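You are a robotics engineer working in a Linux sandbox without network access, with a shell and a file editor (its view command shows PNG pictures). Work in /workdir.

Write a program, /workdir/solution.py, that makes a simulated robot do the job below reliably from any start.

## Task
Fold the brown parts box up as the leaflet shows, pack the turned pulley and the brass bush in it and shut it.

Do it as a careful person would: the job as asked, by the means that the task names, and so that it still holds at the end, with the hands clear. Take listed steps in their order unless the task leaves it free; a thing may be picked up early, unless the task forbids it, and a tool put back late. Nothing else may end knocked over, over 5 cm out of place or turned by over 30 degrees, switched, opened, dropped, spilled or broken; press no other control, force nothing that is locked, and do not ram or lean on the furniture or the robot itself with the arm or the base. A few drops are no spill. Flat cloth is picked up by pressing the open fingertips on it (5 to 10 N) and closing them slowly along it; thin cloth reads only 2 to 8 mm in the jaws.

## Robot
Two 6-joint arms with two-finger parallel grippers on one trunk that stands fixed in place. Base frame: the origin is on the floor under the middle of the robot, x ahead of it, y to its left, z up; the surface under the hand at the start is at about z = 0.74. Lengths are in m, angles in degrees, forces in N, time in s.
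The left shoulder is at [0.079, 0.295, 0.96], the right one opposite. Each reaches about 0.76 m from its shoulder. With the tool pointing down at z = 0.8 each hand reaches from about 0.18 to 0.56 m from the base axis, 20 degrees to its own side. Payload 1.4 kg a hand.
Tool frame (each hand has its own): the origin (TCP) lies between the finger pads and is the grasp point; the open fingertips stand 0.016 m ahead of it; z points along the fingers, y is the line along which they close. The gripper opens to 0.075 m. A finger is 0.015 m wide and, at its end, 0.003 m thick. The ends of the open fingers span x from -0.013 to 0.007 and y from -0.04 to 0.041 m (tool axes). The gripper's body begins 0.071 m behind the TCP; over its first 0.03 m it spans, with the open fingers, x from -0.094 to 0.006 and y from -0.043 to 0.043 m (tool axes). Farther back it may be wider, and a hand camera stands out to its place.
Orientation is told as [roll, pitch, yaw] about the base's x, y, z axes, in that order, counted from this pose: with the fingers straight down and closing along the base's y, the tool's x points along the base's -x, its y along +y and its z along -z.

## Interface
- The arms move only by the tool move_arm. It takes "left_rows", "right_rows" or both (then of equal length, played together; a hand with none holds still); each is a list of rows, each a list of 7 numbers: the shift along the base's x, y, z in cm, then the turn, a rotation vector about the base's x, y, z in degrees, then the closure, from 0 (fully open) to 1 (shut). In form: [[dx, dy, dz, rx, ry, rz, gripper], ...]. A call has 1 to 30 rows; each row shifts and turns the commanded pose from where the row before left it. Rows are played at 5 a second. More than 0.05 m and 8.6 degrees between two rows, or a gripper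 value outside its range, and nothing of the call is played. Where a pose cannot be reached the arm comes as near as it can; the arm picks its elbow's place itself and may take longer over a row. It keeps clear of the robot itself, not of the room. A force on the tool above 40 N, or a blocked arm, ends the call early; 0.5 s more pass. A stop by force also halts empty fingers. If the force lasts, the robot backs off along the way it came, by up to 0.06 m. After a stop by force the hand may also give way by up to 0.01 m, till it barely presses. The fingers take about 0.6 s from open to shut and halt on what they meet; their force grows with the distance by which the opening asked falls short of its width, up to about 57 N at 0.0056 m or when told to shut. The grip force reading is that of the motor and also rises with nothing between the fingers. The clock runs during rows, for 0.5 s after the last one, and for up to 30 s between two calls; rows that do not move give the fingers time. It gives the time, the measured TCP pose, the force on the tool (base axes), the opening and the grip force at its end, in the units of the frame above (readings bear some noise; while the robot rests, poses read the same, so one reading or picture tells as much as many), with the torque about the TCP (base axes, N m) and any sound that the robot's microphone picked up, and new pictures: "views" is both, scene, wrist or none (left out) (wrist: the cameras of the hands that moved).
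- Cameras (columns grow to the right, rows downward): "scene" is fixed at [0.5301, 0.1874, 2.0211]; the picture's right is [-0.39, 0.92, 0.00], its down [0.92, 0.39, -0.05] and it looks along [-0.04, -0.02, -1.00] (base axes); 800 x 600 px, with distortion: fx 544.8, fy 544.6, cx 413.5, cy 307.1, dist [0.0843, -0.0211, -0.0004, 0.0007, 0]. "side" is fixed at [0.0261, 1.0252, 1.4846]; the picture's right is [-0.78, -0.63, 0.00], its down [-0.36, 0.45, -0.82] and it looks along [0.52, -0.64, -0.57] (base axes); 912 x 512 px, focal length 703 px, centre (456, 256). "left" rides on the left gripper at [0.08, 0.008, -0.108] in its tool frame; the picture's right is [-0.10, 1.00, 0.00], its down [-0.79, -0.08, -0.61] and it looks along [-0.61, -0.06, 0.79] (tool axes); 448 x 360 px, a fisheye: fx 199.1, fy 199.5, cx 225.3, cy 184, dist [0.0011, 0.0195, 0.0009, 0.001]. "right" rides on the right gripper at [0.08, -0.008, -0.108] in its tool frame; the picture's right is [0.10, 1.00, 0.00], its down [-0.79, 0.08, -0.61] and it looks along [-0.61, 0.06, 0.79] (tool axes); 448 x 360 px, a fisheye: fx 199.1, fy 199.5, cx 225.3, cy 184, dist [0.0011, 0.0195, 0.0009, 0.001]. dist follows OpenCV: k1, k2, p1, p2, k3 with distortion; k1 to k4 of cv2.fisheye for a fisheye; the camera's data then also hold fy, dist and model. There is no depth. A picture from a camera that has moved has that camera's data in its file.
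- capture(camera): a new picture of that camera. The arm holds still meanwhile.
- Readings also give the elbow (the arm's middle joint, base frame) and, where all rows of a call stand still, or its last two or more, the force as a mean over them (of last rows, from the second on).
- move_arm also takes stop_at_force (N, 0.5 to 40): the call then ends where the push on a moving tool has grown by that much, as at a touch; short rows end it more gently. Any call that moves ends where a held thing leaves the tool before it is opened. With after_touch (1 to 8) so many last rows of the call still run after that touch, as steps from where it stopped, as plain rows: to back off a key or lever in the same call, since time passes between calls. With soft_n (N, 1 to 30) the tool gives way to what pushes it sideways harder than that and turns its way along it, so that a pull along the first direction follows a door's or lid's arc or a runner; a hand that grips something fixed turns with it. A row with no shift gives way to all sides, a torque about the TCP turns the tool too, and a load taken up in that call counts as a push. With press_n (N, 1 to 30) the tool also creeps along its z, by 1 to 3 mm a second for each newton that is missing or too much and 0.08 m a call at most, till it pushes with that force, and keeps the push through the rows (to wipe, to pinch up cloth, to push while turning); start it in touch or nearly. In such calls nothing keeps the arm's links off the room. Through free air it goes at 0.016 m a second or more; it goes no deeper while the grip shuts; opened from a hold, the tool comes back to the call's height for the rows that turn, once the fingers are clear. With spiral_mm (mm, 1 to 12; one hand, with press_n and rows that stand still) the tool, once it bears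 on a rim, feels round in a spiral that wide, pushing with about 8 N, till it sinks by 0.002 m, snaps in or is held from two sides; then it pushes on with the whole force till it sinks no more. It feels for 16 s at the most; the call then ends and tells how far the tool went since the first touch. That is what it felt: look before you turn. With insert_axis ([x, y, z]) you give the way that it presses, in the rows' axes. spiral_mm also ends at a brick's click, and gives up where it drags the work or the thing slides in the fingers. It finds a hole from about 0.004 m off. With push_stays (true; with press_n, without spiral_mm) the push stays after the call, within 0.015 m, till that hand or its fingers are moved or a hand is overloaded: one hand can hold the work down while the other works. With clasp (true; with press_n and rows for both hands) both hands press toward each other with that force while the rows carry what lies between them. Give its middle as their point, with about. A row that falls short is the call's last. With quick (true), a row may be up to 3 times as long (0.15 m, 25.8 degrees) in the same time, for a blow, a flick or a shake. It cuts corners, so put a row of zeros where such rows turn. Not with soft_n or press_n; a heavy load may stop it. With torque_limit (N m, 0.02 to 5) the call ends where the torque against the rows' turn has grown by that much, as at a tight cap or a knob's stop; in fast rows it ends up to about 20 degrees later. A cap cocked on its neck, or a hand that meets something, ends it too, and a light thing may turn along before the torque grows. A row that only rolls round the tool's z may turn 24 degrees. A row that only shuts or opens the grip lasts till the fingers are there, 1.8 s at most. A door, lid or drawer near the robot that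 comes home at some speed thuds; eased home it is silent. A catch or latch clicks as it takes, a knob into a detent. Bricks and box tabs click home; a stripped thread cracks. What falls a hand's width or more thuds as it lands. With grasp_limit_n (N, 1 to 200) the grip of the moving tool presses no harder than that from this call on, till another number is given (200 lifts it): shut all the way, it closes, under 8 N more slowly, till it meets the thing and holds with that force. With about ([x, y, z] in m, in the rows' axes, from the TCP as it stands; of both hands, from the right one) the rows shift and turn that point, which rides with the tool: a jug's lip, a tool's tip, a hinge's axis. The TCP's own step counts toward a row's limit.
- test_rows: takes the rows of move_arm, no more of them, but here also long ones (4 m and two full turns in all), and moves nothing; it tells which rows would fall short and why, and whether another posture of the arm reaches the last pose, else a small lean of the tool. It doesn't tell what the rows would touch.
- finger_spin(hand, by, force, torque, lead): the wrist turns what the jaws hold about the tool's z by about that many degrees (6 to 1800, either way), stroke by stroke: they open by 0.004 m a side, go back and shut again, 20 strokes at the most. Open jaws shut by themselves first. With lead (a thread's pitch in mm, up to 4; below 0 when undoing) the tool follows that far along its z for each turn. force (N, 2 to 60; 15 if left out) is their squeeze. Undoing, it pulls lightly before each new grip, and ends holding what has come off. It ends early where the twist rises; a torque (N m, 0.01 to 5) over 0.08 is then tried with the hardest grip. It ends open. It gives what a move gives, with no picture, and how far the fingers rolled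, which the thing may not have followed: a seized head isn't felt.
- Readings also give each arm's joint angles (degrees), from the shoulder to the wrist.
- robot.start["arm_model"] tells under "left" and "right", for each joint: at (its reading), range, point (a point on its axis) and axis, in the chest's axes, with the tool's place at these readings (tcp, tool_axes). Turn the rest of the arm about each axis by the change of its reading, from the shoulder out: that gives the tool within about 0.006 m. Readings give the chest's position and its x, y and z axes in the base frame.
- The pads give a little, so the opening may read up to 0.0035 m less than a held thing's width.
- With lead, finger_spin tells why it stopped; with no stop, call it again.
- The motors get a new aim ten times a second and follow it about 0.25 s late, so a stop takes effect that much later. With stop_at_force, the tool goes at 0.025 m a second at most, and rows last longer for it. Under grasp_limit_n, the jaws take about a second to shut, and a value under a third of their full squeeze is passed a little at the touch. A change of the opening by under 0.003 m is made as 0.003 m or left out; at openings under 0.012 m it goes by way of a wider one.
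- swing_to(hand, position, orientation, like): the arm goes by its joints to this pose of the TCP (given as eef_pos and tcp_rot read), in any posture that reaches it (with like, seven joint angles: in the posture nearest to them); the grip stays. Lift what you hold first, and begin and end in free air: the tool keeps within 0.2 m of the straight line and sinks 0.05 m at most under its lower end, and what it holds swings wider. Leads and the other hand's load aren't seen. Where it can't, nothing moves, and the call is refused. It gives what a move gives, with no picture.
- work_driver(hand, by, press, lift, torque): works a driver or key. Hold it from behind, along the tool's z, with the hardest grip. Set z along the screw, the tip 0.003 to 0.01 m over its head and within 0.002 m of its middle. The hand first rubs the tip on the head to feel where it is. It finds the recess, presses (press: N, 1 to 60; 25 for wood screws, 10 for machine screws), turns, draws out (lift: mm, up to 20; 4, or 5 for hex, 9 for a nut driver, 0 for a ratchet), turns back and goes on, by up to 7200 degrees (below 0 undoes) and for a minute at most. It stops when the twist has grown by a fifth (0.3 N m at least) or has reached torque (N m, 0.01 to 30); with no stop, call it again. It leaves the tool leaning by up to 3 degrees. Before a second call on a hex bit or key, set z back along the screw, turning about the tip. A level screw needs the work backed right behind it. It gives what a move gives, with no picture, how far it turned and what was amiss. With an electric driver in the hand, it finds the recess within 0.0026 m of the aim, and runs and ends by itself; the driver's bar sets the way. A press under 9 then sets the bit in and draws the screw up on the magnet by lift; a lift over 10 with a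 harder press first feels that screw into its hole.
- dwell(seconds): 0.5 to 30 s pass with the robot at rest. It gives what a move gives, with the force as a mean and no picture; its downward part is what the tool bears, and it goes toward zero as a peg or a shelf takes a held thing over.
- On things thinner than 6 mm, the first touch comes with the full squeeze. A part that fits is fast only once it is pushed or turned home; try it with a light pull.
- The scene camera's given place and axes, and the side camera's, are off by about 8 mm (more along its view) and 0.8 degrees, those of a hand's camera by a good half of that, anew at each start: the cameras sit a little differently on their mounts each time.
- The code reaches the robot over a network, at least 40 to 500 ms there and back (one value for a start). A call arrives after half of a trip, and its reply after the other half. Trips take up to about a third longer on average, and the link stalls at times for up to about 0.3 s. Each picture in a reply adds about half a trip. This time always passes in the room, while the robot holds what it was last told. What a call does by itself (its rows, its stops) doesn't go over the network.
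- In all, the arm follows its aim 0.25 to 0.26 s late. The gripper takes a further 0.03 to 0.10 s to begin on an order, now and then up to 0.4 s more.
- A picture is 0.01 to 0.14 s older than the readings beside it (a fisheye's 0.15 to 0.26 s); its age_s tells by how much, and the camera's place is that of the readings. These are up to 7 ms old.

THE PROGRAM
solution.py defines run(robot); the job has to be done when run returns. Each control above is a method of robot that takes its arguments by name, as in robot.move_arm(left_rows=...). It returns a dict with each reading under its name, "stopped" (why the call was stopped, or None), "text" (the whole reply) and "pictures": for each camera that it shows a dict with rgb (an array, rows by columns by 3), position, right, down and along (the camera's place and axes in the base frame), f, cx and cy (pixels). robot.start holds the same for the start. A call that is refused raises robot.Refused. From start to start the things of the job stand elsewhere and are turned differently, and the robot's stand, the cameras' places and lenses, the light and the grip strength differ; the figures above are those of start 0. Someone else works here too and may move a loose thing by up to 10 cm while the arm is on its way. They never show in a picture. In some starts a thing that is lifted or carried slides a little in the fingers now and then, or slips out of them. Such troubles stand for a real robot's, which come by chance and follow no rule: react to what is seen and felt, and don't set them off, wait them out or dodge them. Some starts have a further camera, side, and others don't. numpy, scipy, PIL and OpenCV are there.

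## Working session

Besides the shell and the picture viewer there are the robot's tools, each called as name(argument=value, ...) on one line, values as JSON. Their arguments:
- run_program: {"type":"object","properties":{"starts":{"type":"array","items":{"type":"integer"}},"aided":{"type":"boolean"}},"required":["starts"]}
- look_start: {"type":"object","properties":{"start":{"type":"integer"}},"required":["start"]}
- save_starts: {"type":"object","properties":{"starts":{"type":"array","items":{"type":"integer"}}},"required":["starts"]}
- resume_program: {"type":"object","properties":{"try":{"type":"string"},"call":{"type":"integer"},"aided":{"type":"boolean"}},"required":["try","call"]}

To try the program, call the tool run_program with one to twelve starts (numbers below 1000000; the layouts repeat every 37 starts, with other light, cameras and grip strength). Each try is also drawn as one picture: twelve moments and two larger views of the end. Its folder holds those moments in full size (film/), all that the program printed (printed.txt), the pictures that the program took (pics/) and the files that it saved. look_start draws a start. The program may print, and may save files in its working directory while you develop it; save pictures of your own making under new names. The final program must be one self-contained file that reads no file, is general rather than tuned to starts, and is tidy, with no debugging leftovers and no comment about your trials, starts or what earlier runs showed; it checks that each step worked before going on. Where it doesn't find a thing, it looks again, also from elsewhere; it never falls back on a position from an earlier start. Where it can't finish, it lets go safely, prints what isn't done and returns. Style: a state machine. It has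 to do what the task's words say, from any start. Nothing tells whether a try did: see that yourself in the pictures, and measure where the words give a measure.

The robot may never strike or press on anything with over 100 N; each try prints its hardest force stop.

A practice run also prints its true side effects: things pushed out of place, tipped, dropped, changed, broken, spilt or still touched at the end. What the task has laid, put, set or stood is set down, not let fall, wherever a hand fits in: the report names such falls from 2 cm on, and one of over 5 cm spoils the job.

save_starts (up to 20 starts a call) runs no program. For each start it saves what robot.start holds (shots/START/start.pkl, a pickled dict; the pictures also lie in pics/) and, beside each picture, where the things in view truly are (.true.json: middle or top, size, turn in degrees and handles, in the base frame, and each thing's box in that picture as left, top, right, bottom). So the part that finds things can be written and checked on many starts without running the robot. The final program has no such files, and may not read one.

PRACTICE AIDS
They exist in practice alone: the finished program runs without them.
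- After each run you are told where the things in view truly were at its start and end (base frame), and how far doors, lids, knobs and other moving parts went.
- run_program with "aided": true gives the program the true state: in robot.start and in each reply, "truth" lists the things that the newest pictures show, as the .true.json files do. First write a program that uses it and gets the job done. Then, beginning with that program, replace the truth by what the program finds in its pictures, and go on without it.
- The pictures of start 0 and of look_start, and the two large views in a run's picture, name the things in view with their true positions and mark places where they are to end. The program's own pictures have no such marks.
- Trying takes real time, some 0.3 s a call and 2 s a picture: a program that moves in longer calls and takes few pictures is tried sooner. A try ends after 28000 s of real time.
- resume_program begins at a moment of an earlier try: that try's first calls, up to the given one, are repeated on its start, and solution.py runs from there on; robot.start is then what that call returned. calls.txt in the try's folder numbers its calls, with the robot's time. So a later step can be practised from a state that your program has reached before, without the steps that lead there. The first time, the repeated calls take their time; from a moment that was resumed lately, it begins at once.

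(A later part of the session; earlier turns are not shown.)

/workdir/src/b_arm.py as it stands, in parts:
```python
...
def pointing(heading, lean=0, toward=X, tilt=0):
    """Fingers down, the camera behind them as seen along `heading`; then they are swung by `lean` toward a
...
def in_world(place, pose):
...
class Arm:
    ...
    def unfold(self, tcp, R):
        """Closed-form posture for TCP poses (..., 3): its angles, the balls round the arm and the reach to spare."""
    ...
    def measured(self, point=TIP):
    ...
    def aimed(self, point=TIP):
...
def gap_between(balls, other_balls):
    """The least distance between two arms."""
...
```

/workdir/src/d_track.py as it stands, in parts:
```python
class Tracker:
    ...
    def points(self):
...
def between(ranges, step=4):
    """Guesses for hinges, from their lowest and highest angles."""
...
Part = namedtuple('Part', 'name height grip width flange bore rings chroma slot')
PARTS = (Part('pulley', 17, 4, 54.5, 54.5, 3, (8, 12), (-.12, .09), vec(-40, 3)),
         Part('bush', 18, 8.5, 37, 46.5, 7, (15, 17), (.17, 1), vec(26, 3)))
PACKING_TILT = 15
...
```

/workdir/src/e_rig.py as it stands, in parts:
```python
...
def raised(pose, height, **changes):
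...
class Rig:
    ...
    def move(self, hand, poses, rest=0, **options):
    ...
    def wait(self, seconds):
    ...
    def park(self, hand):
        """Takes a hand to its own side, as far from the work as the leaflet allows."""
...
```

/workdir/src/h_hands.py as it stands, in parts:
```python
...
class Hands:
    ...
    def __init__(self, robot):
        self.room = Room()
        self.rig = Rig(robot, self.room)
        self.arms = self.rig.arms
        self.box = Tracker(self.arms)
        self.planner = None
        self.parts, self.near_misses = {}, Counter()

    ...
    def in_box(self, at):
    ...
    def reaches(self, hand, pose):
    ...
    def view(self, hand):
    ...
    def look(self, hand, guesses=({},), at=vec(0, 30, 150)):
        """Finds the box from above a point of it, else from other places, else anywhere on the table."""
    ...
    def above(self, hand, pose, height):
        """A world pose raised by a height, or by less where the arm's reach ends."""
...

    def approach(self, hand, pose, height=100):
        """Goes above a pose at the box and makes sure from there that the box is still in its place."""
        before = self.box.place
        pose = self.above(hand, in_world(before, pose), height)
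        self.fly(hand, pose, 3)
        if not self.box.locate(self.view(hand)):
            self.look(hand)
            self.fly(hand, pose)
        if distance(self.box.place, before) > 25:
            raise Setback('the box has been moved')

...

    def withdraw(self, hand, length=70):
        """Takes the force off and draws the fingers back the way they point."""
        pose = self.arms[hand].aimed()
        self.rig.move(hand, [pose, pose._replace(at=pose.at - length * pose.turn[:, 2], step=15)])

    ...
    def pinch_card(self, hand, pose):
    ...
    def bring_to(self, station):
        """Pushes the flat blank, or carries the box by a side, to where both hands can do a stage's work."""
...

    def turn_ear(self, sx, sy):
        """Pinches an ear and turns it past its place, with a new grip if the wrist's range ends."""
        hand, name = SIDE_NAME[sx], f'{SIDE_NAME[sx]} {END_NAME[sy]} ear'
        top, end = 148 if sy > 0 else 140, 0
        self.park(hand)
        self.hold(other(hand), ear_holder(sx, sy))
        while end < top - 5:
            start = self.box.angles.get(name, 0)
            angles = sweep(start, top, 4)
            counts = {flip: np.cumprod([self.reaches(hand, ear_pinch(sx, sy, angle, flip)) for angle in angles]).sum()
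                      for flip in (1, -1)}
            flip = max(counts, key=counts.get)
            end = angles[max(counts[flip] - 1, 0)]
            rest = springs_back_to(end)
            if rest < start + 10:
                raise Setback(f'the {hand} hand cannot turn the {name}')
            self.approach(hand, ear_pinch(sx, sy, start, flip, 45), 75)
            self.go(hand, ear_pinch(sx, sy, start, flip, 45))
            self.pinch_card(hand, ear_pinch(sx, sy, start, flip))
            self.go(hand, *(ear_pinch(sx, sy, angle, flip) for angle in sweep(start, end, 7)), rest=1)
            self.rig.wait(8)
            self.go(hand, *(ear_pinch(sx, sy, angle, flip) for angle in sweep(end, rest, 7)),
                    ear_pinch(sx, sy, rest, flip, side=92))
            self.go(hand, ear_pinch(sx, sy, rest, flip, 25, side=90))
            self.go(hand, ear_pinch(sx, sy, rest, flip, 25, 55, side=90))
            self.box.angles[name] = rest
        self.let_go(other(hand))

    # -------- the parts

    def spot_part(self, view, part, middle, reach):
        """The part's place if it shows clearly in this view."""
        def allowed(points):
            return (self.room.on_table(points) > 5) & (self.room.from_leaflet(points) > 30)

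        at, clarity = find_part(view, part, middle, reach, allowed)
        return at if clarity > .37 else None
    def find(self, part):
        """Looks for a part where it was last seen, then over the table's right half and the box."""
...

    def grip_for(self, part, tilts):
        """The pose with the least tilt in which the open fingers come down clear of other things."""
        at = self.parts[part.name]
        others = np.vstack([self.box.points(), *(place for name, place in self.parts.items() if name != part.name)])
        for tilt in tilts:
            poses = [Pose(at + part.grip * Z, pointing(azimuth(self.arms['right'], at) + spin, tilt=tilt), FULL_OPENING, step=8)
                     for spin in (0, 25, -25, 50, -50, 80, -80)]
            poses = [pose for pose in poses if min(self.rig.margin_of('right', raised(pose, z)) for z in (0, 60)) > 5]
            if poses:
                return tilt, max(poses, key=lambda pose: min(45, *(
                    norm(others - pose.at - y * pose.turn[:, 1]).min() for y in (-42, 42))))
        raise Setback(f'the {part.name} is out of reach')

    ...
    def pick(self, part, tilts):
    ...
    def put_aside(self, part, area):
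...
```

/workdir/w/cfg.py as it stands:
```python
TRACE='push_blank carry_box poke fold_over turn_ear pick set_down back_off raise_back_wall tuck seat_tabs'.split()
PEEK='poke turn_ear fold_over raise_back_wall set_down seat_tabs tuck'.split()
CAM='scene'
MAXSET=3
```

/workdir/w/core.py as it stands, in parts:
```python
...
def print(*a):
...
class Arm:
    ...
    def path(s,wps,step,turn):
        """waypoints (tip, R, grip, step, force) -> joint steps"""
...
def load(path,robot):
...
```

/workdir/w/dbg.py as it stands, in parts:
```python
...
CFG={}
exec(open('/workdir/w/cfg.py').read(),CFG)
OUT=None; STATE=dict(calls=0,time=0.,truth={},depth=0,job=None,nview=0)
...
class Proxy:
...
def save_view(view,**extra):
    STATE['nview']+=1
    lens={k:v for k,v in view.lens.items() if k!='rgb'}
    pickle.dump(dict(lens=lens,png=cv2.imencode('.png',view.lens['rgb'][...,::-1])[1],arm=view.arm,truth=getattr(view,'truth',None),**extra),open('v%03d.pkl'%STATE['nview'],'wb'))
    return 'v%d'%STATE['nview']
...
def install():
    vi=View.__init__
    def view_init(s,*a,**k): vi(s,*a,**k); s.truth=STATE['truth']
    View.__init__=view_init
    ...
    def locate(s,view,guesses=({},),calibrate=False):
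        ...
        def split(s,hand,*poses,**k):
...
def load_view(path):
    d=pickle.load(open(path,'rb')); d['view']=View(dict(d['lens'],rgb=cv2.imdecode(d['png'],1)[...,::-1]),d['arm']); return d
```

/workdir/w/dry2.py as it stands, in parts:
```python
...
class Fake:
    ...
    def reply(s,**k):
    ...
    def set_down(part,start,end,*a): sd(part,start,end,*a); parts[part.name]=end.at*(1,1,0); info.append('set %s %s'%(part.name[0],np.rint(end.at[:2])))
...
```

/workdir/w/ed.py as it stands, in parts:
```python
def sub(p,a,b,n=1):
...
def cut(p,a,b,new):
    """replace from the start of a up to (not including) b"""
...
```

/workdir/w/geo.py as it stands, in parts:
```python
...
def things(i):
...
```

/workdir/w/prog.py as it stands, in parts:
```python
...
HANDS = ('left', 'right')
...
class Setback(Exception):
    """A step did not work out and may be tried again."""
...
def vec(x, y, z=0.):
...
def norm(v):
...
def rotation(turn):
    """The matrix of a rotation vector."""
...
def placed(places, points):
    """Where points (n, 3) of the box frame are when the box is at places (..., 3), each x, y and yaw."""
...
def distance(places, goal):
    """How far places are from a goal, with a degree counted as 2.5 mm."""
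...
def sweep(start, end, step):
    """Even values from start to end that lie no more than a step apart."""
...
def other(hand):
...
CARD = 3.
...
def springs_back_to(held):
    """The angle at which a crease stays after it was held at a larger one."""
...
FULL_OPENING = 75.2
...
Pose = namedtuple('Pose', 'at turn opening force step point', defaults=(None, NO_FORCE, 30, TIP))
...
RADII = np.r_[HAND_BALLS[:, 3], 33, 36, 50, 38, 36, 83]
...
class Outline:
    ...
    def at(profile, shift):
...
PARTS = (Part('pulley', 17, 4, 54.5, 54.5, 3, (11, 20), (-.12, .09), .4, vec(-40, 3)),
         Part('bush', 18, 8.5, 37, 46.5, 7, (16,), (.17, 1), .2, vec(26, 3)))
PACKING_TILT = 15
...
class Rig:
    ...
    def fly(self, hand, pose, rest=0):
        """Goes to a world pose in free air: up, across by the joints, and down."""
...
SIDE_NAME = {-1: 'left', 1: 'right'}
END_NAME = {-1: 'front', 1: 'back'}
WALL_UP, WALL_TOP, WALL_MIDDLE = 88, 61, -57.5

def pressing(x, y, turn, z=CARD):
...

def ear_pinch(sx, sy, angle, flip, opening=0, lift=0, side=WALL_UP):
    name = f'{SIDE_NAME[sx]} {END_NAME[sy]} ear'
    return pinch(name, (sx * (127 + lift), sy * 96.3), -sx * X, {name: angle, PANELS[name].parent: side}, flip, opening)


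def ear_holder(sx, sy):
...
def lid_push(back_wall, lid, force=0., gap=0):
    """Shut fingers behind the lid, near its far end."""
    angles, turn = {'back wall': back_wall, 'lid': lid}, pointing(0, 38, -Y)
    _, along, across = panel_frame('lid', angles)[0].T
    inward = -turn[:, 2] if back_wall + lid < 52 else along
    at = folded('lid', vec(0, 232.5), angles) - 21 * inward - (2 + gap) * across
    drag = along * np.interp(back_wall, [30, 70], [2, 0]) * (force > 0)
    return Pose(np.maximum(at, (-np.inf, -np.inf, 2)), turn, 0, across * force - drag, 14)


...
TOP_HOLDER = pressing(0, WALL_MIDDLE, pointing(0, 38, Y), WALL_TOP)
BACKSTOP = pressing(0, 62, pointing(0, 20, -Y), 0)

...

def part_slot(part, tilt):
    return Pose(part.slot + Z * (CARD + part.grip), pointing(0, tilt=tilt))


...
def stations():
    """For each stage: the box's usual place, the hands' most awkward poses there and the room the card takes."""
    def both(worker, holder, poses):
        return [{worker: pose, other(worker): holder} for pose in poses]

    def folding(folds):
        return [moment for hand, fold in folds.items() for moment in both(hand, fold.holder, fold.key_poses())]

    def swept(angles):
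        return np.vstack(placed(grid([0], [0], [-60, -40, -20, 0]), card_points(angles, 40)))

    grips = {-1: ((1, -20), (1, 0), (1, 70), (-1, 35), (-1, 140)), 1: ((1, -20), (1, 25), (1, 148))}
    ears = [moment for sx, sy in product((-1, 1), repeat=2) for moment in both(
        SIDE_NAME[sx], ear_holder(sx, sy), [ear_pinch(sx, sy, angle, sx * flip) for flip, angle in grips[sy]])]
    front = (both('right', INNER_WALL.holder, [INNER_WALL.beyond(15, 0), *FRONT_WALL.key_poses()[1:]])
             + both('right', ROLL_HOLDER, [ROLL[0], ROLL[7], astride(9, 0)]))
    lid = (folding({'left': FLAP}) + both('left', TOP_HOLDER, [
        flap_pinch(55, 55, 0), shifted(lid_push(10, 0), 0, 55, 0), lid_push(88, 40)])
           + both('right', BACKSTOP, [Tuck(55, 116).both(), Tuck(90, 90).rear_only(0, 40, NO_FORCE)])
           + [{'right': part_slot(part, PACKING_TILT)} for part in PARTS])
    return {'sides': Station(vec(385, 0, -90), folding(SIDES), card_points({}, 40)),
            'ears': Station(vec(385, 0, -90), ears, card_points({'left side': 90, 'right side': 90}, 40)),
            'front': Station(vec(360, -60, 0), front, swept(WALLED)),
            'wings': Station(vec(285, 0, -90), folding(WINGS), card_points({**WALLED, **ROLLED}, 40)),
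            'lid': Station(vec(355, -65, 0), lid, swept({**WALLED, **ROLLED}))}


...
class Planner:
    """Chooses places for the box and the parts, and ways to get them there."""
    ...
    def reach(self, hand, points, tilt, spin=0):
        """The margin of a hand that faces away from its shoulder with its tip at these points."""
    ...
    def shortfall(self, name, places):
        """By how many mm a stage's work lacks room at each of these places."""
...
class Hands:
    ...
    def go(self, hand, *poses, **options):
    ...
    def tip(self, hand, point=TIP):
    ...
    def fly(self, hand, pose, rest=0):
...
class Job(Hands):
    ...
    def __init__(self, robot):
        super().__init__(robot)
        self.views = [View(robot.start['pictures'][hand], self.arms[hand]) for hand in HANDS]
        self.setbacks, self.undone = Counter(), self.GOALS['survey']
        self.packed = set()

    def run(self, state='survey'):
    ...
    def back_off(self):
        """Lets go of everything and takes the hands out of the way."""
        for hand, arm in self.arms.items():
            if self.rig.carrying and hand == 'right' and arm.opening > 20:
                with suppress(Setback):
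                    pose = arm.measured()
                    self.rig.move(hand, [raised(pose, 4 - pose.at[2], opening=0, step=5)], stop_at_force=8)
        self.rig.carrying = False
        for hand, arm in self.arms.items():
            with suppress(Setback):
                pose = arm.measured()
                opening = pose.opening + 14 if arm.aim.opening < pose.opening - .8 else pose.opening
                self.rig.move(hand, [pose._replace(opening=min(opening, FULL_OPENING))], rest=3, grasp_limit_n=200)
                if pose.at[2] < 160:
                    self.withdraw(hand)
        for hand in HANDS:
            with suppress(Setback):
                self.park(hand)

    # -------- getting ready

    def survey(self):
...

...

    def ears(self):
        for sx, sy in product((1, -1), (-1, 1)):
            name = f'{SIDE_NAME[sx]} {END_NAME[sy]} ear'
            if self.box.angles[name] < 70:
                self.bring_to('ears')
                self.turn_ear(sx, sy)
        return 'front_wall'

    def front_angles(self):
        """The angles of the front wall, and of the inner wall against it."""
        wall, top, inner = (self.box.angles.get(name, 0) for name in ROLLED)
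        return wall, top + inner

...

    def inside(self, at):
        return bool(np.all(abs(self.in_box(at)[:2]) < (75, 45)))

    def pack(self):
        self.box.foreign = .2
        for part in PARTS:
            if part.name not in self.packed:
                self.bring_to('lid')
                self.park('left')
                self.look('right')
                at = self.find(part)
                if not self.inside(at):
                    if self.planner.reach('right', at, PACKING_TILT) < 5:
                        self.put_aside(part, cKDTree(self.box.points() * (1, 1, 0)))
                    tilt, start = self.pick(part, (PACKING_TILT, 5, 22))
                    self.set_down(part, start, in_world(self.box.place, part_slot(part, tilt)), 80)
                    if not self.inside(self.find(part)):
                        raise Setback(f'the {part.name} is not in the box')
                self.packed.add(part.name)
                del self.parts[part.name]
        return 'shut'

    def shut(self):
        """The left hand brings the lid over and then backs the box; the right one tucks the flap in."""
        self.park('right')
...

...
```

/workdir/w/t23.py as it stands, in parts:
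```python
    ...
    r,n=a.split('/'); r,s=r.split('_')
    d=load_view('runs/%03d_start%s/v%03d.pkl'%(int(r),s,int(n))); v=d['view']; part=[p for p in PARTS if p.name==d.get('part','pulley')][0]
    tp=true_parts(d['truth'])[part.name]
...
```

```bash
cd /workdir && python3 - <<'E'
import sys; sys.path.insert(0,'/workdir/w')
from ed import *
cut('h',"    def approach(self","    def withdraw(",'''    def approach(self, hand, pose, height=100, guesses=({},)):
        """Goes above a pose at the box and makes sure that the box is still in its place, unless it is being held."""
        before = self.box.place
        pose = self.above(hand, in_world(before, pose), height)
        self.fly(hand, pose, 3)
        if not self.box.locate(self.view(hand), guesses) and self.tip(other(hand))[2] > WALL_TOP + 10:
            self.look(hand)
            self.fly(hand, pose)
        if distance(self.box.place, before) > 25:
            raise Setback('the box has been moved')

    def hold(self, hand, pose, force=-18 * Z, height=100, guesses=({},)):
        self.approach(hand, pose, height, guesses)
        self.go(hand, raised(pose, 10, step=20), pose._replace(step=5), pose._replace(force=force), rest=1)
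        if norm((self.tip(hand) - pose.at) * (.5, .5, 1)) > 14:
            raise Setback(f'the {hand} hand has no hold on the box')

''')
cut('h',"    def turn_ear(","    # -------- the parts",'''    def turn_ear(self, sx, sy):
        """Pinches an ear and turns it past its place, with a new grip if the wrist's range ends; looks at the result."""
        hand, name, holder = SIDE_NAME[sx], ear_name(sx, sy), ear_holder(sx, sy)
        guesses = between({name: (-40, 104)}, 8)
        self.park(hand)
        self.hold(other(hand), holder, -8 * Z, guesses=guesses)
        while (start := self.box.angles[name]) < EAR_IN:
            angles = sweep(start, 148 if sy > 0 else 140, 4)
            counts = {flip: np.cumprod([self.reaches(hand, ear_pinch(sx, sy, angle, flip)) for angle in angles]).sum()
                      for flip in (1, -1)}
            flip = max(counts, key=counts.get)
            end = angles[max(counts[flip] - 1, 0)]
            rest = springs_back_to(end)
            if rest < start + 5:
                raise Setback(f'the {hand} hand cannot turn the {name}')
            self.approach(hand, ear_pinch(sx, sy, start, flip, 45), 75)
            self.go(hand, ear_pinch(sx, sy, start, flip, 45))
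            self.go(other(hand), holder._replace(force=-18 * Z))
            self.pinch_card(hand, ear_pinch(sx, sy, start, flip))
            self.go(hand, *(ear_pinch(sx, sy, angle, flip) for angle in sweep(start, end, 7)), rest=1)
            self.rig.wait(8)
            self.box.angles[name] = rest
            self.go(hand, *(ear_pinch(sx, sy, angle, flip) for angle in sweep(end, rest, 7)),
                    ear_pinch(sx, sy, rest, flip, side=92))
            self.go(hand, ear_pinch(sx, sy, rest, flip, 25, side=90))
            self.go(other(hand), holder)
            self.go(hand, ear_pinch(sx, sy, rest, flip, 25, 50, side=90))
        self.withdraw(other(hand))
        self.park(hand)
        self.approach(other(hand), holder, guesses=guesses)
        return self.box.angles[name]

''')
sub('f','''def ear_pinch(sx, sy, angle, flip, opening=0, lift=0, side=WALL_UP):
    name = f'{SIDE_NAME[sx]} {END_NAME[sy]} ear'
''','''def ear_name(sx, sy):
    return f'{SIDE_NAME[sx]} {END_NAME[sy]} ear'


def ear_pinch(sx, sy, angle, flip, opening=0, lift=0, side=WALL_UP):
    name = ear_name(sx, sy)
''')
sub('f',"WALL_UP, WALL_TOP, WALL_MIDDLE = 88, 61, -57.5","WALL_UP, EAR_IN, WALL_TOP, WALL_MIDDLE = 88, 76, 61, -57.5")
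cut('j',"    def ears(self):","    def front_angles(",'''    def ears(self):
        for sx, sy in product((1, -1), (-1, 1)):
            if self.box.angles[ear_name(sx, sy)] < EAR_IN:
                self.bring_to('ears')
                if self.turn_ear(sx, sy) < EAR_IN - 15:
                    raise Setback(f'the {ear_name(sx, sy)} has sprung back')
        self.park(*HANDS)
        return 'front_wall'

''')
cut('j',"        for hand, arm in self.arms.items():\n            with suppress(Setback):\n                pose = arm.measured()\n                opening","    # -------- getting ready",'''        for hand, arm in self.arms.items():
            with suppress(Setback):
                pose = arm.measured()
                opening = pose.opening + 14 if arm.aim.opening < pose.opening - .8 else pose.opening
                self.rig.move(hand, [pose._replace(opening=min(opening, FULL_OPENING))], rest=3, grasp_limit_n=200)
        for hand in HANDS * 2:
            with suppress(Setback):
                if self.arms[hand].aimed().at[2] < WALL_TOP + 10:
                    self.withdraw(hand)
        for hand in HANDS * 2:
            with suppress(Setback):
                self.park(hand)

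''')
sub('w/dbg.py',"def view_init(s,*a,**k): vi(s,*a,**k); s.truth=STATE['truth']","def view_init(s,*a,**k): vi(s,*a,**k); s.truth=STATE['truth']; s.table=a[2:]")
sub('w/dbg.py',"arm=view.arm,truth=","arm=view.arm,table=[t.astype(np.int16) for t in view.table],truth=")
sub('w/dbg.py',"d['arm']); return d","d['arm'],*d.get('table',())); return d")
E
cat w/ed.py; cat w/dry2.py
```

```text
def sub(p,a,b,n=1):
    import glob
    p=glob.glob('/workdir/src/'+p+'_*.py')[0] if len(p)==1 else p
    s=open(p).read(); assert s.count(a)>=1,('MISSING',p,a[:60]); assert n==0 or s.count(a)==n,('COUNT',s.count(a),a[:60]); open(p,'w').write(s.replace(a,b))
def cut(p,a,b,new):
    """replace from the start of a up to (not including) b"""
    import glob
    p=glob.glob('/workdir/src/'+p+'_*.py')[0] if len(p)==1 else p
    s=open(p).read(); assert s.count(a)==1,('COUNT',s.count(a),a[:60]); i=s.index(a); j=s.index(b,i+1) if b else len(s); open(p,'w').write(s[:i]+new+s[j:])
"""dry run of the program with an ideal fake robot and no vision"""
import sys,pickle,time,traceback; sys.path.insert(0,'/workdir/w')
import prog,geo,numpy as np
from prog import *
class Fake:
    class Refused(Exception): pass
    def __init__(s,i):
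        s.start=pickle.load(open(f'/workdir/shots/{i}/start.pkl','rb')); s.t=0; s.n=0; s.pics=0; s.mingap=(999,''); s.job=None; s.openings={h:75 for h in HANDS}
    def reply(s,**k):
        r=dict(s.start,stopped=None,text='heard: click, click',time=s.t); s.n+=1
        for h,a in s.job.arms.items():
            p,R=a.chain(a.aim.joints)[:2]; R=R@DOWN
            r[h+'_eef_pos']=(p+TABLE_TOP)/1e3; r[h+'_tcp_rot']=[atan2(R[2,1],R[2,2]),atan2(-R[2,0],np.hypot(*R[:2,0])),atan2(R[1,0],R[0,0])]
            j=np.zeros(7); j[a.JOINTS]=a.aim.joints; r[h+'_joint angles']=j
            o=a.aim.opening
            if o<2:
                o=2; tip=a.aimed().at
                for f in traceback.walk_stack(None):
                    if f[0].f_code.co_name in('pick','set_down'): o=f[0].f_locals['part'].width
            r[h+'_opening']=o/1e3
        g=gap_between(*(a.unfold(*a.true(a.aim.joints)[:2])[1] for a in s.job.arms.values()))
        if g<s.mingap[0]: s.mingap=(round(g),[f[0].f_code.co_name+':%d'%f[1] for f in traceback.walk_stack(None) if 'prog' in f[0].f_code.co_filename][3:6])
        return r
    def move_arm(s,left_rows=None,right_rows=None,**k):
        for rows in left_rows,right_rows:
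            if rows is not None:
                rows=np.array(rows); assert 1<=len(rows)<=30 and norm(rows[:,:3]).max()<5 and norm(rows[:,3:6]).max()<8.6 and 0<=rows[:,6].min() and rows[:,6].max()<=1
                n=len(rows)
        s.t+=n/5+.9; return s.reply()
    def dwell(s,seconds): s.t+=seconds; return s.reply()
    def capture(s,camera): s.t+=.6; s.pics+=1; return s.reply()
    def swing_to(s,**k): return s.reply()
def main(i,verbose=False):
    T=geo.things(i); b=T['brown parts box']; true=np.r_[np.array(b['centre'][:2])*1e3,b['yaw']]
    parts={k:np.array(T[n]['centre'])*(1e3,1e3,0) for k,n in (('pulley','turned pulley'),('bush','brass bush'))}
    r=Fake(i); job=r.job=Job(r); V=[View(r.start['pictures'][k]) for k in ('scene','left','right')]
    draw=job.room.draw; job.room.draw=lambda views,place: draw(V,true)
    job.view=lambda hand: (r.capture(hand),(lambda v:(setattr(v,'arm',job.arms[hand]),v)[1])(copy(V[1])))[1]
    job.box.search=lambda views:[true]
    def locate(view,guesses=({},),calibrate=False):
        job.box.lessons[view.arm.hand]+=1
        for n in guesses[0]: job.box.angles.setdefault(n,0)
        return True
    job.box.locate=locate
    job.spot_part=lambda view,part,*a,**k: parts[part.name]
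    sd=job.set_down
    def set_down(part,start,end,*a): sd(part,start,end,*a); parts[part.name]=end.at*(1,1,0); info.append('set %s %s'%(part.name[0],np.rint(end.at[:2])))
    job.set_down=set_down; info=[]; cnt=Counter()
    for n in 'push_blank','carry_box':
        def w(*a,f=getattr(job,n),n=n): cnt[n]+=1; f(*a); verbose and print(n,np.rint(job.box.place))
        setattr(job,n,w)
    en=job.enter
    def enter(state):
        if verbose: print(state,round(r.t),r.n,r.mingap); r.mingap=(999,'')
        try: return en(state)
        except Setback as e:
            info.append('SETBACK %s %s @%s'%(state,e,' '.join('%s:%d'%(f.name,f.lineno) for f in traceback.extract_tb(e.__traceback__) if 'prog' in f.filename))); return 'done'
    job.enter=enter; t=time.time()
    import io,contextlib
    with contextlib.redirect_stdout(sys.stdout if verbose else io.StringIO()): job.run()
    bad=[x.replace('enter:','').replace('SETBACK ','') for x in info if 'SETBACK' in x]
    if verbose or bad or r.mingap[0]<0: print(i,np.rint(true),*cnt.values(),'t%d'%r.t,r.mingap if r.mingap[0]<0 else '',*(info if verbose else bad),flush=True)
    if verbose and job.planner: print({k:(np.rint(v),job.planner.shortfall(k,v[None])) for k,v in job.planner.places.items()})
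    return job
if __name__=='__main__':
    ids=[int(a) for a in sys.argv[1:] if a!='v']
    for i in ids or range(37): main(i,'v' in sys.argv)
```

```bash
cd /workdir && python3 - <<'E'
import sys; sys.path.insert(0,'/workdir/w')
from ed import *
cut('j',"        for hand in HANDS * 2:\n            with suppress(Setback):\n                if self.arms","    # -------- getting ready",'''        low = [hand for hand, arm in self.arms.items() if arm.aimed().at[2] < 160]
        for step, waiting in (self.withdraw, low), (self.park, list(HANDS)):
            for hand in HANDS * 2:
                if hand in waiting:
                    with suppress(Setback):
                        step(hand)
                        waiting.remove(hand)

''')
sub('j',"        self.packed = set()\n","")
sub('h',"self.parts, self.near_misses = {}, Counter()","self.parts, self.packed, self.near_misses = {}, {}, Counter()")
cut('j',"    def inside(self, at):","    def shut(self):",'''    def pack(self):
        """Sets the parts down in the box. One that has slipped into it is taken up again if the fingers fit."""
        self.box.foreign = .2
        for part in PARTS:
            if part.name not in self.packed:
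                self.bring_to('lid')
                self.park('left')
                self.look('right')
                at = self.find(part)
                if not self.inside(at) and self.planner.reach('right', at, PACKING_TILT) < 5:
                    self.put_aside(part, cKDTree(self.box.points() * (1, 1, 0)))
                if not self.inside(at) or self.grip_in_box(part):
                    tilt, start = self.pick(part, (PACKING_TILT, 5, 22))
                    slot = -part.slot if any(taken @ part.slot > 0 for taken in self.packed.values()) else part.slot
                    self.set_down(part, start, in_world(self.box.place, part_in_box(part, slot, tilt)), 80)
                    if not self.inside(self.find(part)):
                        raise Setback(f'the {part.name} is not in the box')
                self.packed[part.name] = self.in_box(self.parts.pop(part.name))
        return 'shut'

''')
sub('f','''def part_slot(part, tilt):
    return Pose(part.slot + Z * (CARD + part.grip), pointing(0, tilt=tilt))''','''def part_in_box(part, at, tilt=PACKING_TILT, heading=0):
    return Pose(at + Z * (CARD + part.grip), pointing(heading, tilt=tilt), step=8)''')
sub('g',"part_slot(part, PACKING_TILT)","part_in_box(part, part.slot)")
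sub('d',"vec(-40, 3)","vec(-36, 3)"); sub('d',"vec(26, 3)","vec(30, 3)")
sub('h','''    def grip_for(self, part, tilts):
        """The pose with the least tilt in which the open fingers come down clear of other things."""
        at = self.parts[part.name]
''','''    def inside(self, at):
        return bool(np.all(abs(self.in_box(at)[:2]) < (75, 45)))

    def grip_in_box(self, part):
        """The pose, if there is one, in which the fingers fit between a part, the walls and the other part."""
        at, opening = self.in_box(self.parts[part.name]), part.flange + 10
        for heading, room in (0, 54 - abs(at[1] - 2)), (90, 88 - abs(at[0])):
            pose = part_in_box(part, at, heading=heading)._replace(opening=opening)
            tips = at + np.outer((-.5, .5), pose.turn[:, 1] * opening)
            if room > opening / 2 + 17 and all(norm(tips - taken).min() > 36 for taken in self.packed.values()):
                return in_world(self.box.place, pose)
        return None

    def grip_for(self, part, tilts):
        """The first tilt with which the open fingers reach a part, and the pose that is clearest of other things."""
        at = self.parts[part.name]
        if self.inside(at) and (pose := self.grip_in_box(part)):
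            return PACKING_TILT, pose
''')
# dry run: commanded gaps along the rows
cut('w/dry2.py',"        g=gap_between(","        return r\n","")
sub('w/dry2.py',"        s.t+=n/5+.9; return s.reply()","""        B=[]
        for h,rows in ('left',left_rows),('right',right_rows):
            a=s.job.arms[h]; p,R=s.cmd.setdefault(h,a.reading); L=[]
            for row in np.array(rows if rows is not None else [[0.]*7]):
                p,R=p+row[:3]*10,rotation(row[3:6])@R; L.append((p,R))
            s.cmd[h]=p,R; B.append(a.unfold(*map(np.array,zip(*L)))[1])
        g=gap_between(*B).min()
        if g<s.mingap[0]: s.mingap=(round(g),[f[0].f_code.co_name+':%d'%f[1] for f in traceback.walk_stack(None) if 'prog' in f[0].f_code.co_filename][2:5])
        s.t+=n/5+.9; return s.reply()""")
sub('w/dry2.py',"s.job=None;","s.job=None; s.cmd={};")
sub('w/dry2.py',"if verbose or bad or r.mingap[0]<0: print(i,np.rint(true),*cnt.values(),'t%d'%r.t,r.mingap if r.mingap[0]<0 else ''","if verbose or bad or r.mingap[0]<10 or cnt['push_blank']>6: print(i,np.rint(true),*cnt.values(),'t%d'%r.t,r.mingap if r.mingap[0]<10 else ''")
E
./build; python3 w/dry2.py 11 v | cut -c1-200; time w/dryall 40
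```

```text
survey 0 0 (999, '')
calibrate 20 11 (152, ['run:1662'])
clear 61 29 (179, ['study_blank:1720', 'calibrate:1731', 'enter:1673'])
place 112 59 (280, ['find:1554', 'pick:1599', 'put_aside:1635'])
push_blank [ 449.   46. -138.]
push_blank [ 386.  -28. -105.]
push_blank [382.  -2. -92.]
sides 237 111 (190, ['place:1753', 'enter:1673', 'run:1662'])
ears 362 153 (17, ['sides:1762', 'enter:1673', 'run:1662'])
front_wall 641 257 (23, ['ears:1771', 'enter:1673', 'run:1662'])
carry_box [360. -60.  -0.]
roll 743 292 (18, ['front_wall:1794', 'enter:1673', 'run:1662'])
wings 807 328 (52, ['roll:1833', 'enter:1673', 'run:1662'])
carry_box [285.   0. -90.]
flap 954 380 (63, ['wings:1864', 'enter:1673', 'run:1662'])
carry_box [355. -65.   0.]
back_wall 1039 411 (29, ['<genexpr>:1489', 'fold_over:1489', 'flap:1870'])
pack 1107 434 (117, ['enter:1673', 'run:1662'])
shut 1195 482 (249, ['find:1554', 'pack:1927', 'enter:1673'])
check 1269 511 (1, ['enter:1673', 'run:1662'])
The box is folded, packed and shut.
11 [ 454.  127. -170.] 3 3 t1276  set p [ 590. -340.] set b [ 400. -370.] set p [319. -62.] set b [385. -62.]
{'sides': (array([385.,   0., -90.]), array([0.])), 'ears': (array([385.,   0., -90.]), array([0.])), 'front': (array([360., -60.,   0.]), array([0.])), 'wings': (array([285.,   0., -90.]), array([0.]
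0 [430. 181. -91.] 1 4 t1258 (1, [enter:1673, run:1662])
1 [ 419. 79. -121.] 1 3 t1243 (1, [enter:1673, run:1662])
2 [345. 261. 23.] 4 3 t1285 (1, [enter:1673, run:1662])
3 [392. 66. -69.] 1 3 t1241 (1, [enter:1673, run:1662])
4 [ 409. 167. -130.] 2 3 t1253 (1, [enter:1673, run:1662])
5 [ 424. 133. -138.] 2 3 t1249 (-3, [enter:1673, run:1662])
6 [ 427. 20. -116.] 2 3 t1263 (1, [enter:1673, run:1662])
7 [ 441. 125. -125.] 1 4 t1267 (1, [enter:1673, run:1662])
8 [ 451. 142. -121.] 1 4 t1263 (1, [enter:1673, run:1662])
9 [ 305. 63. -118.] 2 3 t1268 (1, [enter:1673, run:1662])
10 [ 341. 69. -101.] 1 4 t1245 (1, [enter:1673, run:1662])
11 [ 454. 127. -170.] 3 3 t1276 (1, [enter:1673, run:1662])
12 [ 457. 135. -114.] 1 4 t1266 (1, [enter:1673, run:1662])
13 [301. 71. -72.] 2 3 t1265 (1, [enter:1673, run:1662])
14 [275. 247. -31.] 13 4 t1437 (-29, [clear:1746, enter:1673, run:1662])
15 [ 368. 219. -152.] 3 3 t1286 (1, [enter:1673, run:1662])
16 [ 441. 134. -162.] 3 3 t1281 (1, [enter:1673, run:1662])
17 [434. 60. -83.] 1 3 t1242 (1, [enter:1673, run:1662])
18 [ 385. 255. -164.] 3 3 t1283 (1, [enter:1673, run:1662])
19 [ 298. 168. -112.] 2 3 t1265 (1, [enter:1673, run:1662])
20 [438. 103. -78.] 2 3 t1261 (1, [enter:1673, run:1662])
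21 [ 474. 291. -133.] 2 3 t1263 (1, [enter:1673, run:1662])
22 [510. 127. 21.] 4 3 t1304 (1, [enter:1673, run:1662])
23 [ 489. 135. -160.] 2 4 t1284 (1, [enter:1673, run:1662])
24 [ 299. 181. -106.] 3 3 t1289 (-3, [enter:1673, run:1662])
25 [471. 198. -85.] 2 3 t1260 (1, [enter:1673, run:1662])
26 [ 443. 202. -175.] 3 3 t1281 (1, [enter:1673, run:1662])
27 [274. 163. -95.] 3 3 t1290 (1, [enter:1673, run:1662])
28 [474. 204. 49.] 5 3 t1307 (1, [enter:1673, run:1662])
29 [ 380. -40. -109.] 2 4 t1258 (8, [<genexpr>:1489, fold_over:1489, flap:1870]) shut the left hand finds no free way @1673 shut:1945 raise_back_wall:1888 fly:1347 fly:939
30 [464. 66. 56.] 5 3 t1331 (1, [enter:1673, run:1662])
31 [417. 142. 76.] 5 4 t1327 (1, [enter:1673, run:1662])
32 [ 348. 81. -154.] 9 4 t1406 (-5, [enter:1673, run:1662])
33 [ 395. 280. -104.] 2 3 t1254 (1, [enter:1673, run:1662])
34 [468. 214. 114.] 5 4 t1303 (1, [enter:1673, run:1662])
35 [384. 216. 42.] 4 4 t1313 (1, [enter:1673, run:1662])
36 [387. 68. 68.] 5 4 t1345 (1, [enter:1673, run:1662])
real	3m57.271s
user	7m3.248s
sys	0m15.815s
```

```bash
cd /workdir && python3 - <<'E'
import sys; sys.path.insert(0,'/workdir/w')
from ed import *
sub('w/dry2.py',"        if g<s.mingap[0]: s.mingap=(round(g),[f[0].f_code.co_name+':%d'%f[1] for f in traceback.walk_stack(None) if 'prog' in f[0].f_code.co_filename][2:5])",
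"""        where=[f[0].f_code.co_name+':%d'%f[1] for f in traceback.walk_stack(None) if 'prog' in f[0].f_code.co_filename and f[0].f_code.co_name not in('play','move','go','run','enter','<genexpr>')][:3]
        if g<s.mingap[0]: s.mingap=(round(g),where)
        if g<22 and 'g' in sys.argv:
            G=norm(B[0][:,:,None]-B[1][:,None])-RADII[:,None]-RADII; print('   gap %.0f'%g,[int(k) for k in np.unravel_index(G.argmin(),G.shape)],len(G),where)""")
sub('w/dry2.py',"if a!='v']","if a.isdigit()]")
E
python3 w/dry2.py 11 g | cut -c1-200; grep -n "def shut" w/prog.py; python3 w/dry2.py 29 v g | cut -c1-200 | tail -22
```

```text
11 [ 454.  127. -170.] 3 3 t1276 (1, ['shut:1953'])
1939:    def shut(self):
   gap 10 [24, 14, 7] 27 ['fold_over:1497', 'sides:1762']
   gap 12 [0, 14, 7] 14 ['fold_over:1500', 'sides:1762']
ears 357 146 (10, ['fold_over:1497', 'sides:1762'])
carry_box [385. -20. -90.]
front_wall 665 260 (24, ['turn_ear:1528', 'ears:1771'])
carry_box [360. -80.  -0.]
   gap 19 [4, 15, 7] 6 ['poke:1468', 'front_wall:1794']
roll 770 296 (19, ['poke:1468', 'front_wall:1794'])
wings 836 332 (52, ['withdraw:1409', 'let_go:1412', 'roll:1833'])
carry_box [ 265.  -60. -100.]
flap 991 385 (64, ['fold_over:1500', 'wings:1864'])
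carry_box [ 315. -165.  -30.]
   gap 9 [14, 8, 14] 15 ['poke:1462', 'fold_over:1489', 'flap:1870']
   gap 10 [4, 8, 15] 6 ['poke:1468', 'fold_over:1489', 'flap:1870']
   gap 9 [2, 8, 15] 4 ['poke:1468', 'fold_over:1489', 'flap:1870']
   gap 8 [0, 8, 15] 3 ['poke:1468', 'fold_over:1489', 'flap:1870']
back_wall 1078 416 (8, ['poke:1468', 'fold_over:1489', 'flap:1870'])
pack 1150 439 (119, ['raise_back_wall:1890', 'back_wall:1909'])
shut 1238 487 (170, ['park:966', 'park:1352', 'pack:1925'])
The box is folded, packed and shut.
29 [ 380.  -40. -109.] 2 4 t1258  set p [ 460. -430.] set b [ 340. -440.] set p [ 285. -144.] set b [ 342. -177.] SETBACK shut the left hand finds no free way @enter:1673 shut:1945 raise_back_wall:188
{'sides': (array([345., -20., -70.]), array([0.])), 'ears': (array([385., -20., -90.]), array([2.65735554])), 'front': (array([360., -80.,   0.]), array([0.])), 'wings': (array([ 265.,  -60., -100.]),
```

```bash
cd /workdir && python3 w/dry2.py 11 v g | cut -c1-200 | grep -A1 gap; sed -n 1939,1962p w/prog.py | cut -c1-140;  python3 w/dry2.py 29 v | tail -1; python3 w/dry2.py 14 32 v g | cut -c1-330 | grep -v "^[a-z_]* [0-9]* [0-9]* ("
```

```text
   gap 17 [25, 8, 14] 27 ['fold_over:1497', 'sides:1762']
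   gap 19 [0, 8, 14] 14 ['fold_over:1500', 'sides:1762']
   gap 19 [24, 15, 7] 27 ['fold_over:1497', 'sides:1762']
ears 362 153 (17, ['fold_over:1497', 'sides:1762'])
--
   gap 18 [4, 14, 7] 6 ['poke:1468', 'front_wall:1794']
roll 743 292 (18, ['poke:1468', 'front_wall:1794'])
--
   gap 8 [17, 6, 5] 19 ['shut:1951']
   gap 1 [0, 4, 3] 26 ['shut:1953']
   gap 7 [3, 8, 7] 7 ['shut:1957']
check 1269 511 (1, ['shut:1953'])
    def shut(self):
        """The left hand brings the lid over and then backs the box; the right one tucks the flap in."""
        self.park('right')
        self.look_at_lid()
        self.bring_to('lid')
        self.hold_wall_top()
        lid = self.raise_back_wall()
        self.box.angles.update({'back wall': 60, 'lid': max(lid, 45)})
        self.go('left', *(lid_push(WALL_UP, angle, 1.5) for angle in np.linspace(lid, max(lid, 40), 5)), rest=1)
        self.go('right', TOP_HOLDER, *(TOP_HOLDER._replace(at=vec(0, y, z)) for y, z in ((-62, 66), (-160, 70))))
        self.go('left', *(lid_push(90, angle, 1.5) for angle in (48, 55, 60)), rest=1)
        flap = self.box.angles['flap']
        self.go('right', jaws(vec(0, -140, 130), 38, 58, step=25), Tuck(55, flap).front_only(38, 58, 20),
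                Tuck(55, flap).front_only(38, 58), Tuck(55, max(68, flap + 8)).front_only(38, 58), rest=1)
        self.go('left', lid_push(90, 60, gap=20), lid_push(90, 60)._replace(at=vec(0, 100, 125)),
                BACKSTOP._replace(at=vec(0, 100, 70)), BACKSTOP._replace(at=vec(0, 85, 6), step=20),
                raised(BACKSTOP, 3, step=8), BACKSTOP._replace(step=5), BACKSTOP._replace(force=-15 * Z), rest=1)
        self.tuck()
        self.go('left', BACKSTOP._replace(at=vec(0, 66, 2)), BACKSTOP._replace(at=vec(0, 130, 60)))
        self.rig.wait(8)
        self.withdraw('right')
        self.box.angles.update({'back wall': 89, 'lid': 91, 'flap': 88})
        self.park('right')
        return 'check'
{'sides': (array([345., -20., -70.]), array([0.])), 'ears': (array([385., -20., -90.]), array([2.65735554])), 'front': (array([360., -80.,   0.]), array([0.])), 'wings': (array([ 265.,  -60., -100.]), array([0.])), 'lid': (array([ 315., -165.,  -30.]), array([29.22417157]))}
   gap 17 [11, 4, 5] 16 ['fly:1347', 'study_blank:1724', 'calibrate:1731']
   gap 21 [9, 4, 14] 13 ['fly:1347', 'study_blank:1724', 'calibrate:1731']
   gap 4 [18, 10, 14] 25 ['fly:1347', 'study_blank:1724', 'calibrate:1731']
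   gap 9 [2, 10, 14] 18 ['fly:1347', 'find:1556', 'pick:1599']
   gap -22 [8, 4, 15] 10 ['set_down:1623', 'put_aside:1637', 'clear:1746']
   gap -22 [0, 4, 15] 3 ['come_down:1595', 'set_down:1626', 'put_aside:1637']
   gap -14 [0, 4, 15] 5 ['set_down:1627', 'put_aside:1637', 'clear:1746']
   gap -7 [0, 4, 15] 3 ['set_down:1630', 'put_aside:1637', 'clear:1746']
   gap -29 [1, 4, 14] 2 ['set_down:1631', 'put_aside:1637', 'clear:1746']
   gap 2 [0, 4, 14] 16 ['park:966', 'park:1352', 'place:1750']
push_blank [288. 255. -24.]
push_blank [272. 227. -27.]
push_blank [285. 236. -20.]
push_blank [277. 209. -24.]
push_blank [301. 230. -11.]
push_blank [271. 115. -15.]
push_blank [288.  92. -46.]
push_blank [341.  85. -82.]
push_blank [330.  69. -95.]
push_blank [338.  73. -87.]
push_blank [347.  78. -80.]
push_blank [420. -78. -72.]
push_blank [394. -18. -81.]
   gap 10 [25, 14, 7] 27 ['fold_over:1497', 'sides:1762']
   gap 14 [0, 14, 7] 14 ['fold_over:1500', 'sides:1762']
carry_box [385.   0. -90.]
carry_box [380. -40.  10.]
   gap 16 [4, 14, 7] 6 ['poke:1468', 'front_wall:1794']
   gap 21 [0, 14, 7] 15 ['poke:1478', 'front_wall:1794']
carry_box [285.   0. -90.]
carry_box [355. -65.   0.]
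   gap 8 [17, 6, 5] 19 ['shut:1951']
   gap 1 [0, 4, 3] 26 ['shut:1953']
   gap 7 [3, 8, 7] 7 ['shut:1957']
The box is folded, packed and shut.
14 [275. 247. -31.] 13 4 t1437  set p [ 500. -300.] set b [270. 170.] set p [319. -62.] set b [385. -62.]
{'sides': (array([385.,   0., -90.]), array([0.])), 'ears': (array([385.,   0., -90.]), array([0.])), 'front': (array([380., -40.,  10.]), array([0.])), 'wings': (array([285.,   0., -90.]), array([0.])), 'lid': (array([355., -65.,   0.]), array([0.]))}
push_blank [ 394.  -67. -140.]
push_blank [ 405.  -51. -117.]
push_blank [386. -14. -86.]
push_blank [386.   4. -92.]
push_blank [384. -14. -86.]
push_blank [383.   7. -92.]
push_blank [384. -14. -86.]
push_blank [383.   7. -92.]
push_blank [384. -14. -86.]
   gap 22 [24, 8, 15] 27 ['fold_over:1497', 'sides:1762']
   gap 14 [25, 14, 7] 27 ['fold_over:1497', 'sides:1762']
   gap 17 [0, 14, 7] 14 ['fold_over:1500', 'sides:1762']
carry_box [365. -60. -90.]
carry_box [340. -60.   0.]
   gap 17 [4, 14, 7] 6 ['poke:1468', 'front_wall:1794']
   gap 22 [0, 14, 7] 15 ['poke:1478', 'front_wall:1794']
carry_box [ 245. -100. -100.]
carry_box [355. -85.  10.]
   gap 7 [17, 6, 5] 19 ['shut:1951']
   gap -5 [0, 4, 3] 26 ['shut:1953']
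   gap 22 [1, 15, 7] 3 ['tuck:1973', 'shut:1956']
   gap 18 [1, 14, 7] 5 ['tuck:1979', 'shut:1956']
   gap 7 [3, 8, 7] 7 ['shut:1957']
The box is folded, packed and shut.
32 [ 348.   81. -154.] 9 4 t1406  set p [ 370. -460.] set b [ 300. -510.] set p [319. -88.] set b [384. -77.]
{'sides': (array([385.,   0., -80.]), array([0.])), 'ears': (array([365., -60., -90.]), array([14.87635111])), 'front': (array([340., -60.,   0.]), array([0.])), 'wings': (array([ 245., -100., -100.]), array([0.])), 'lid': (array([355., -85.,  10.]), array([0.]))}
```

```bash
cd /workdir && python3 - <<'E'
import sys; sys.path.insert(0,'/workdir/w')
from ed import *
sub('f',"pointing(0, 38, -Y)\n    _, along","pointing(0, 38 + .15 * lid, -Y)\n    _, along")
sub('f',"- 21 * inward -","- (21 + .15 * lid) * inward -")
sub('f',"BACKSTOP = pressing(0, 62, pointing(0, 20, -Y), 0)","BACKSTOP = pressing(0, 62, pointing(0, 26, -Y), 0)")
E
./build; cat w/dry3.py; python3 w/dry2.py 11 v g | grep gap; python3 w/dry3.py 14 29 >/dev/null; python3 -c "
import cv2,numpy as np
a=[cv2.imread('/tmp/room%d.png'%i) for i in (14,29)]; print(a[0].shape); cv2.imwrite('/tmp/v.png',np.vstack(a))"
```

```text
"""dry run with details on failing flights"""
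import sys; sys.path.insert(0,'/workdir/w'); import functools; print=functools.partial(print,file=sys.stderr)
from dry2 import *
import glob
fly=Rig.fly
def f(s,hand,pose,rest=0):
    try: return fly(s,hand,pose,rest)
    except Setback as e:
        arm=s.arms[hand]; print(' FLY',hand,'from',np.rint(arm.aimed().at),np.rint(arm.aim.joints),'to',np.rint(pose.at),np.rint(arm.posture(pose.at-pose.turn@pose.point,pose.turn)[0]),'other',np.rint(s.arms[other(hand)].aimed().at))
        for p in arm.aimed(),pose:
            _,b,m=arm.posture(p.at-p.turn@p.point,p.turn); print('   limits %.0f leaflet %.0f apart %.0f'%(m,s.room.gap(b),s.apart(hand,p)),end='')
        print('  clearance',np.rint(s.clearance(hand,[arm.aim.joints,arm.joints_for(pose)])))
        raise
Rig.fly=f
for i in sys.argv[1:]:
    job=main(int(i)); 
    if job.planner: print('   ',{k:(list(map(int,v)),round(job.planner.shortfall(k,v[None])[0])) for k,v in job.planner.places.items()},'at',np.rint(job.box.place),{k:np.rint(v[:2]) for k,v in job.parts.items()})
    r=job.room; im=np.zeros(r.SHAPE+(3,),np.uint8); im[r.inside>0]=110; im[r.apart<1]=(255,255,255); im=cv2.resize(im,None,fx=3,fy=3,interpolation=0)
    px=lambda p:(int((p[1]+750)*.3),int((p[0]-100)*.3))
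    for p in job.box.points(): cv2.circle(im,px(p),1,(40,120,200),-1)
    for p in job.parts.values(): cv2.circle(im,px(p),7,(0,255,255),-1)
    sc=cv2.resize(cv2.imread(glob.glob(f'/workdir/shots/{i}/pics/*scene.png')[0]),(320,240))
    cv2.imwrite(f'/tmp/room{i}.png',np.hstack([cv2.putText(im,i,(5,20),0,.7,(0,255,0),2),sc]))
   gap 17 [25, 8, 14] 27 ['fold_over:1497', 'sides:1762']
   gap 19 [0, 8, 14] 14 ['fold_over:1500', 'sides:1762']
   gap 19 [24, 15, 7] 27 ['fold_over:1497', 'sides:1762']
   gap 18 [4, 14, 7] 6 ['poke:1468', 'front_wall:1794']
   gap 21 [17, 4, 3] 19 ['shut:1951']
   gap 15 [0, 4, 3] 27 ['shut:1953']
   gap 5 [3, 4, 3] 7 ['shut:1957']
(240, 815, 3)    {'sides': ([385, 0, -90], 0), 'ears': ([385, 0, -90], 0), 'front': ([380, -40, 10], 0), 'wings': ([285, 0, -90], 0), 'lid': ([355, -65, 0], 0)} at [355. -65.   0.] {}
 FLY left from [240. 420. 170.] [-34.  -2. 119.  63.  90.  -0.] to [288. 135.  80.] [ 11.   4. 149.   5.  58.  37.] other [ 395. -159.   61.]
   limits 69 leaflet 67 apart 474   limits 25 leaflet 8 apart 291  clearance [67.  8.]
    {'sides': ([345, -20, -70], 0), 'ears': ([385, -20, -90], 3), 'front': ([360, -80, 0], 0), 'wings': ([265, -60, -100], 0), 'lid': ([375, -105, 20], 24)} at [ 375. -105.   20.] {}
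```

View /tmp/v.png

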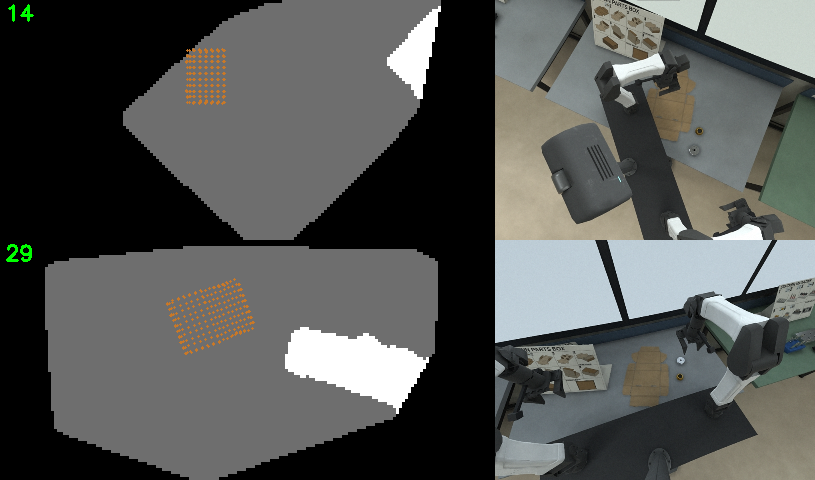

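```bash
cd /workdir && cat > w/t27.py <<'E'
import sys,os,glob; sys.path.insert(0,'/workdir/w'); os.chdir('/workdir')
from dbg import *
import geo
ims=[]
for a in sys.argv[1:]:
    r_,s=a.split('_'); D='runs/%03d_start%s'%(int(r_),s)
    cs=sorted(int(os.path.basename(p)[2:-4]) for p in glob.glob(D+'/s_*'))
    job,st,_=pickle.load(open(D+'/s_%d.pkl'%cs[min(3,len(cs)-1)],'rb')); r=job.room
    im=np.zeros(r.SHAPE+(3,),np.uint8); im[r.inside>0]=110; im[r.apart<1]=(255,255,255); im=cv2.resize(im,None,fx=4,fy=4,interpolation=0)
    px=lambda p:(int((p[1]+755)*.4),int((p[0]-95)*.4))
    T=geo.things(int(s)%37)
    for n,t in T.items():
        if 'leaflet' in n or 'sheet' in n or 'instruc' in n:
            print(a,n,{k:t[k] for k in t if k in('centre','size','yaw','tilt')})
            c=np.array(t['centre'])*1e3; sz=np.array(t['size'])*1e3
            P=placed(np.r_[c[:2],t['yaw']],np.array([(-1,-1,0),(1,-1,0),(1,1,0),(-1,1,0)])*sz/2); cv2.polylines(im,[np.array([px(p) for p in P])],True,(0,0,255))
    for p in job.box.points(): cv2.circle(im,px(p),1,(40,120,200),-1)
    for p in job.parts.values(): cv2.circle(im,px(p),9,(0,255,255),-1)
    print('   ',{k:(list(map(int,v)),round(job.planner.shortfall(k,v[None])[0])) for k,v in Planner(job.rig,r).places.items()})
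    ims.append(cv2.putText(im,a,(5,20),0,.7,(0,255,0),2))
if len(ims)%2: ims.append(ims[0]*0)
cv2.imwrite('/tmp/v.png',np.vstack([np.hstack(ims[i:i+2]) for i in range(0,len(ims),2)]))
E
python3 w/t27.py 89_29 89_24 87_5 89_34; python3 -c "
import sys; sys.path.insert(0,'w'); import geo; print([n for n in geo.things(29) if 'box' not in n])"
```

```text
89_29 leaflet {'centre': [0.524, 0.401, 0.873], 'size': [0.42, 0.193, 0.265], 'yaw': -104.0, 'tilt': 0}
    {'sides': ([365, -20, -70], 0), 'ears': ([385, -20, -90], 3), 'front': ([340, -60, 0], 0), 'wings': ([265, -60, -100], 0), 'lid': ([375, -85, 20], 22)}
    {'sides': ([385, 0, -90], 0), 'ears': ([385, 0, -90], 3), 'front': ([360, -60, 0], 0), 'wings': ([285, 0, -90], 0), 'lid': ([355, -65, 0], 0)}
87_5 leaflet {'centre': [0.626, 0.488, 0.873], 'size': [0.42, 0.193, 0.265], 'yaw': -104.0, 'tilt': 0}
    {'sides': ([385, 0, -90], 0), 'ears': ([385, 0, -90], 0), 'front': ([360, -60, 0], 0), 'wings': ([285, 0, -90], 0), 'lid': ([355, -65, 0], 0)}
    {'sides': ([385, 20, -80], 0), 'ears': ([385, 40, -90], 23), 'front': ([380, -40, 30], 0), 'wings': ([285, 0, -90], 0), 'lid': ([355, -45, 0], 0)}
['turned pulley', 'brass bush', 'leaflet']
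```

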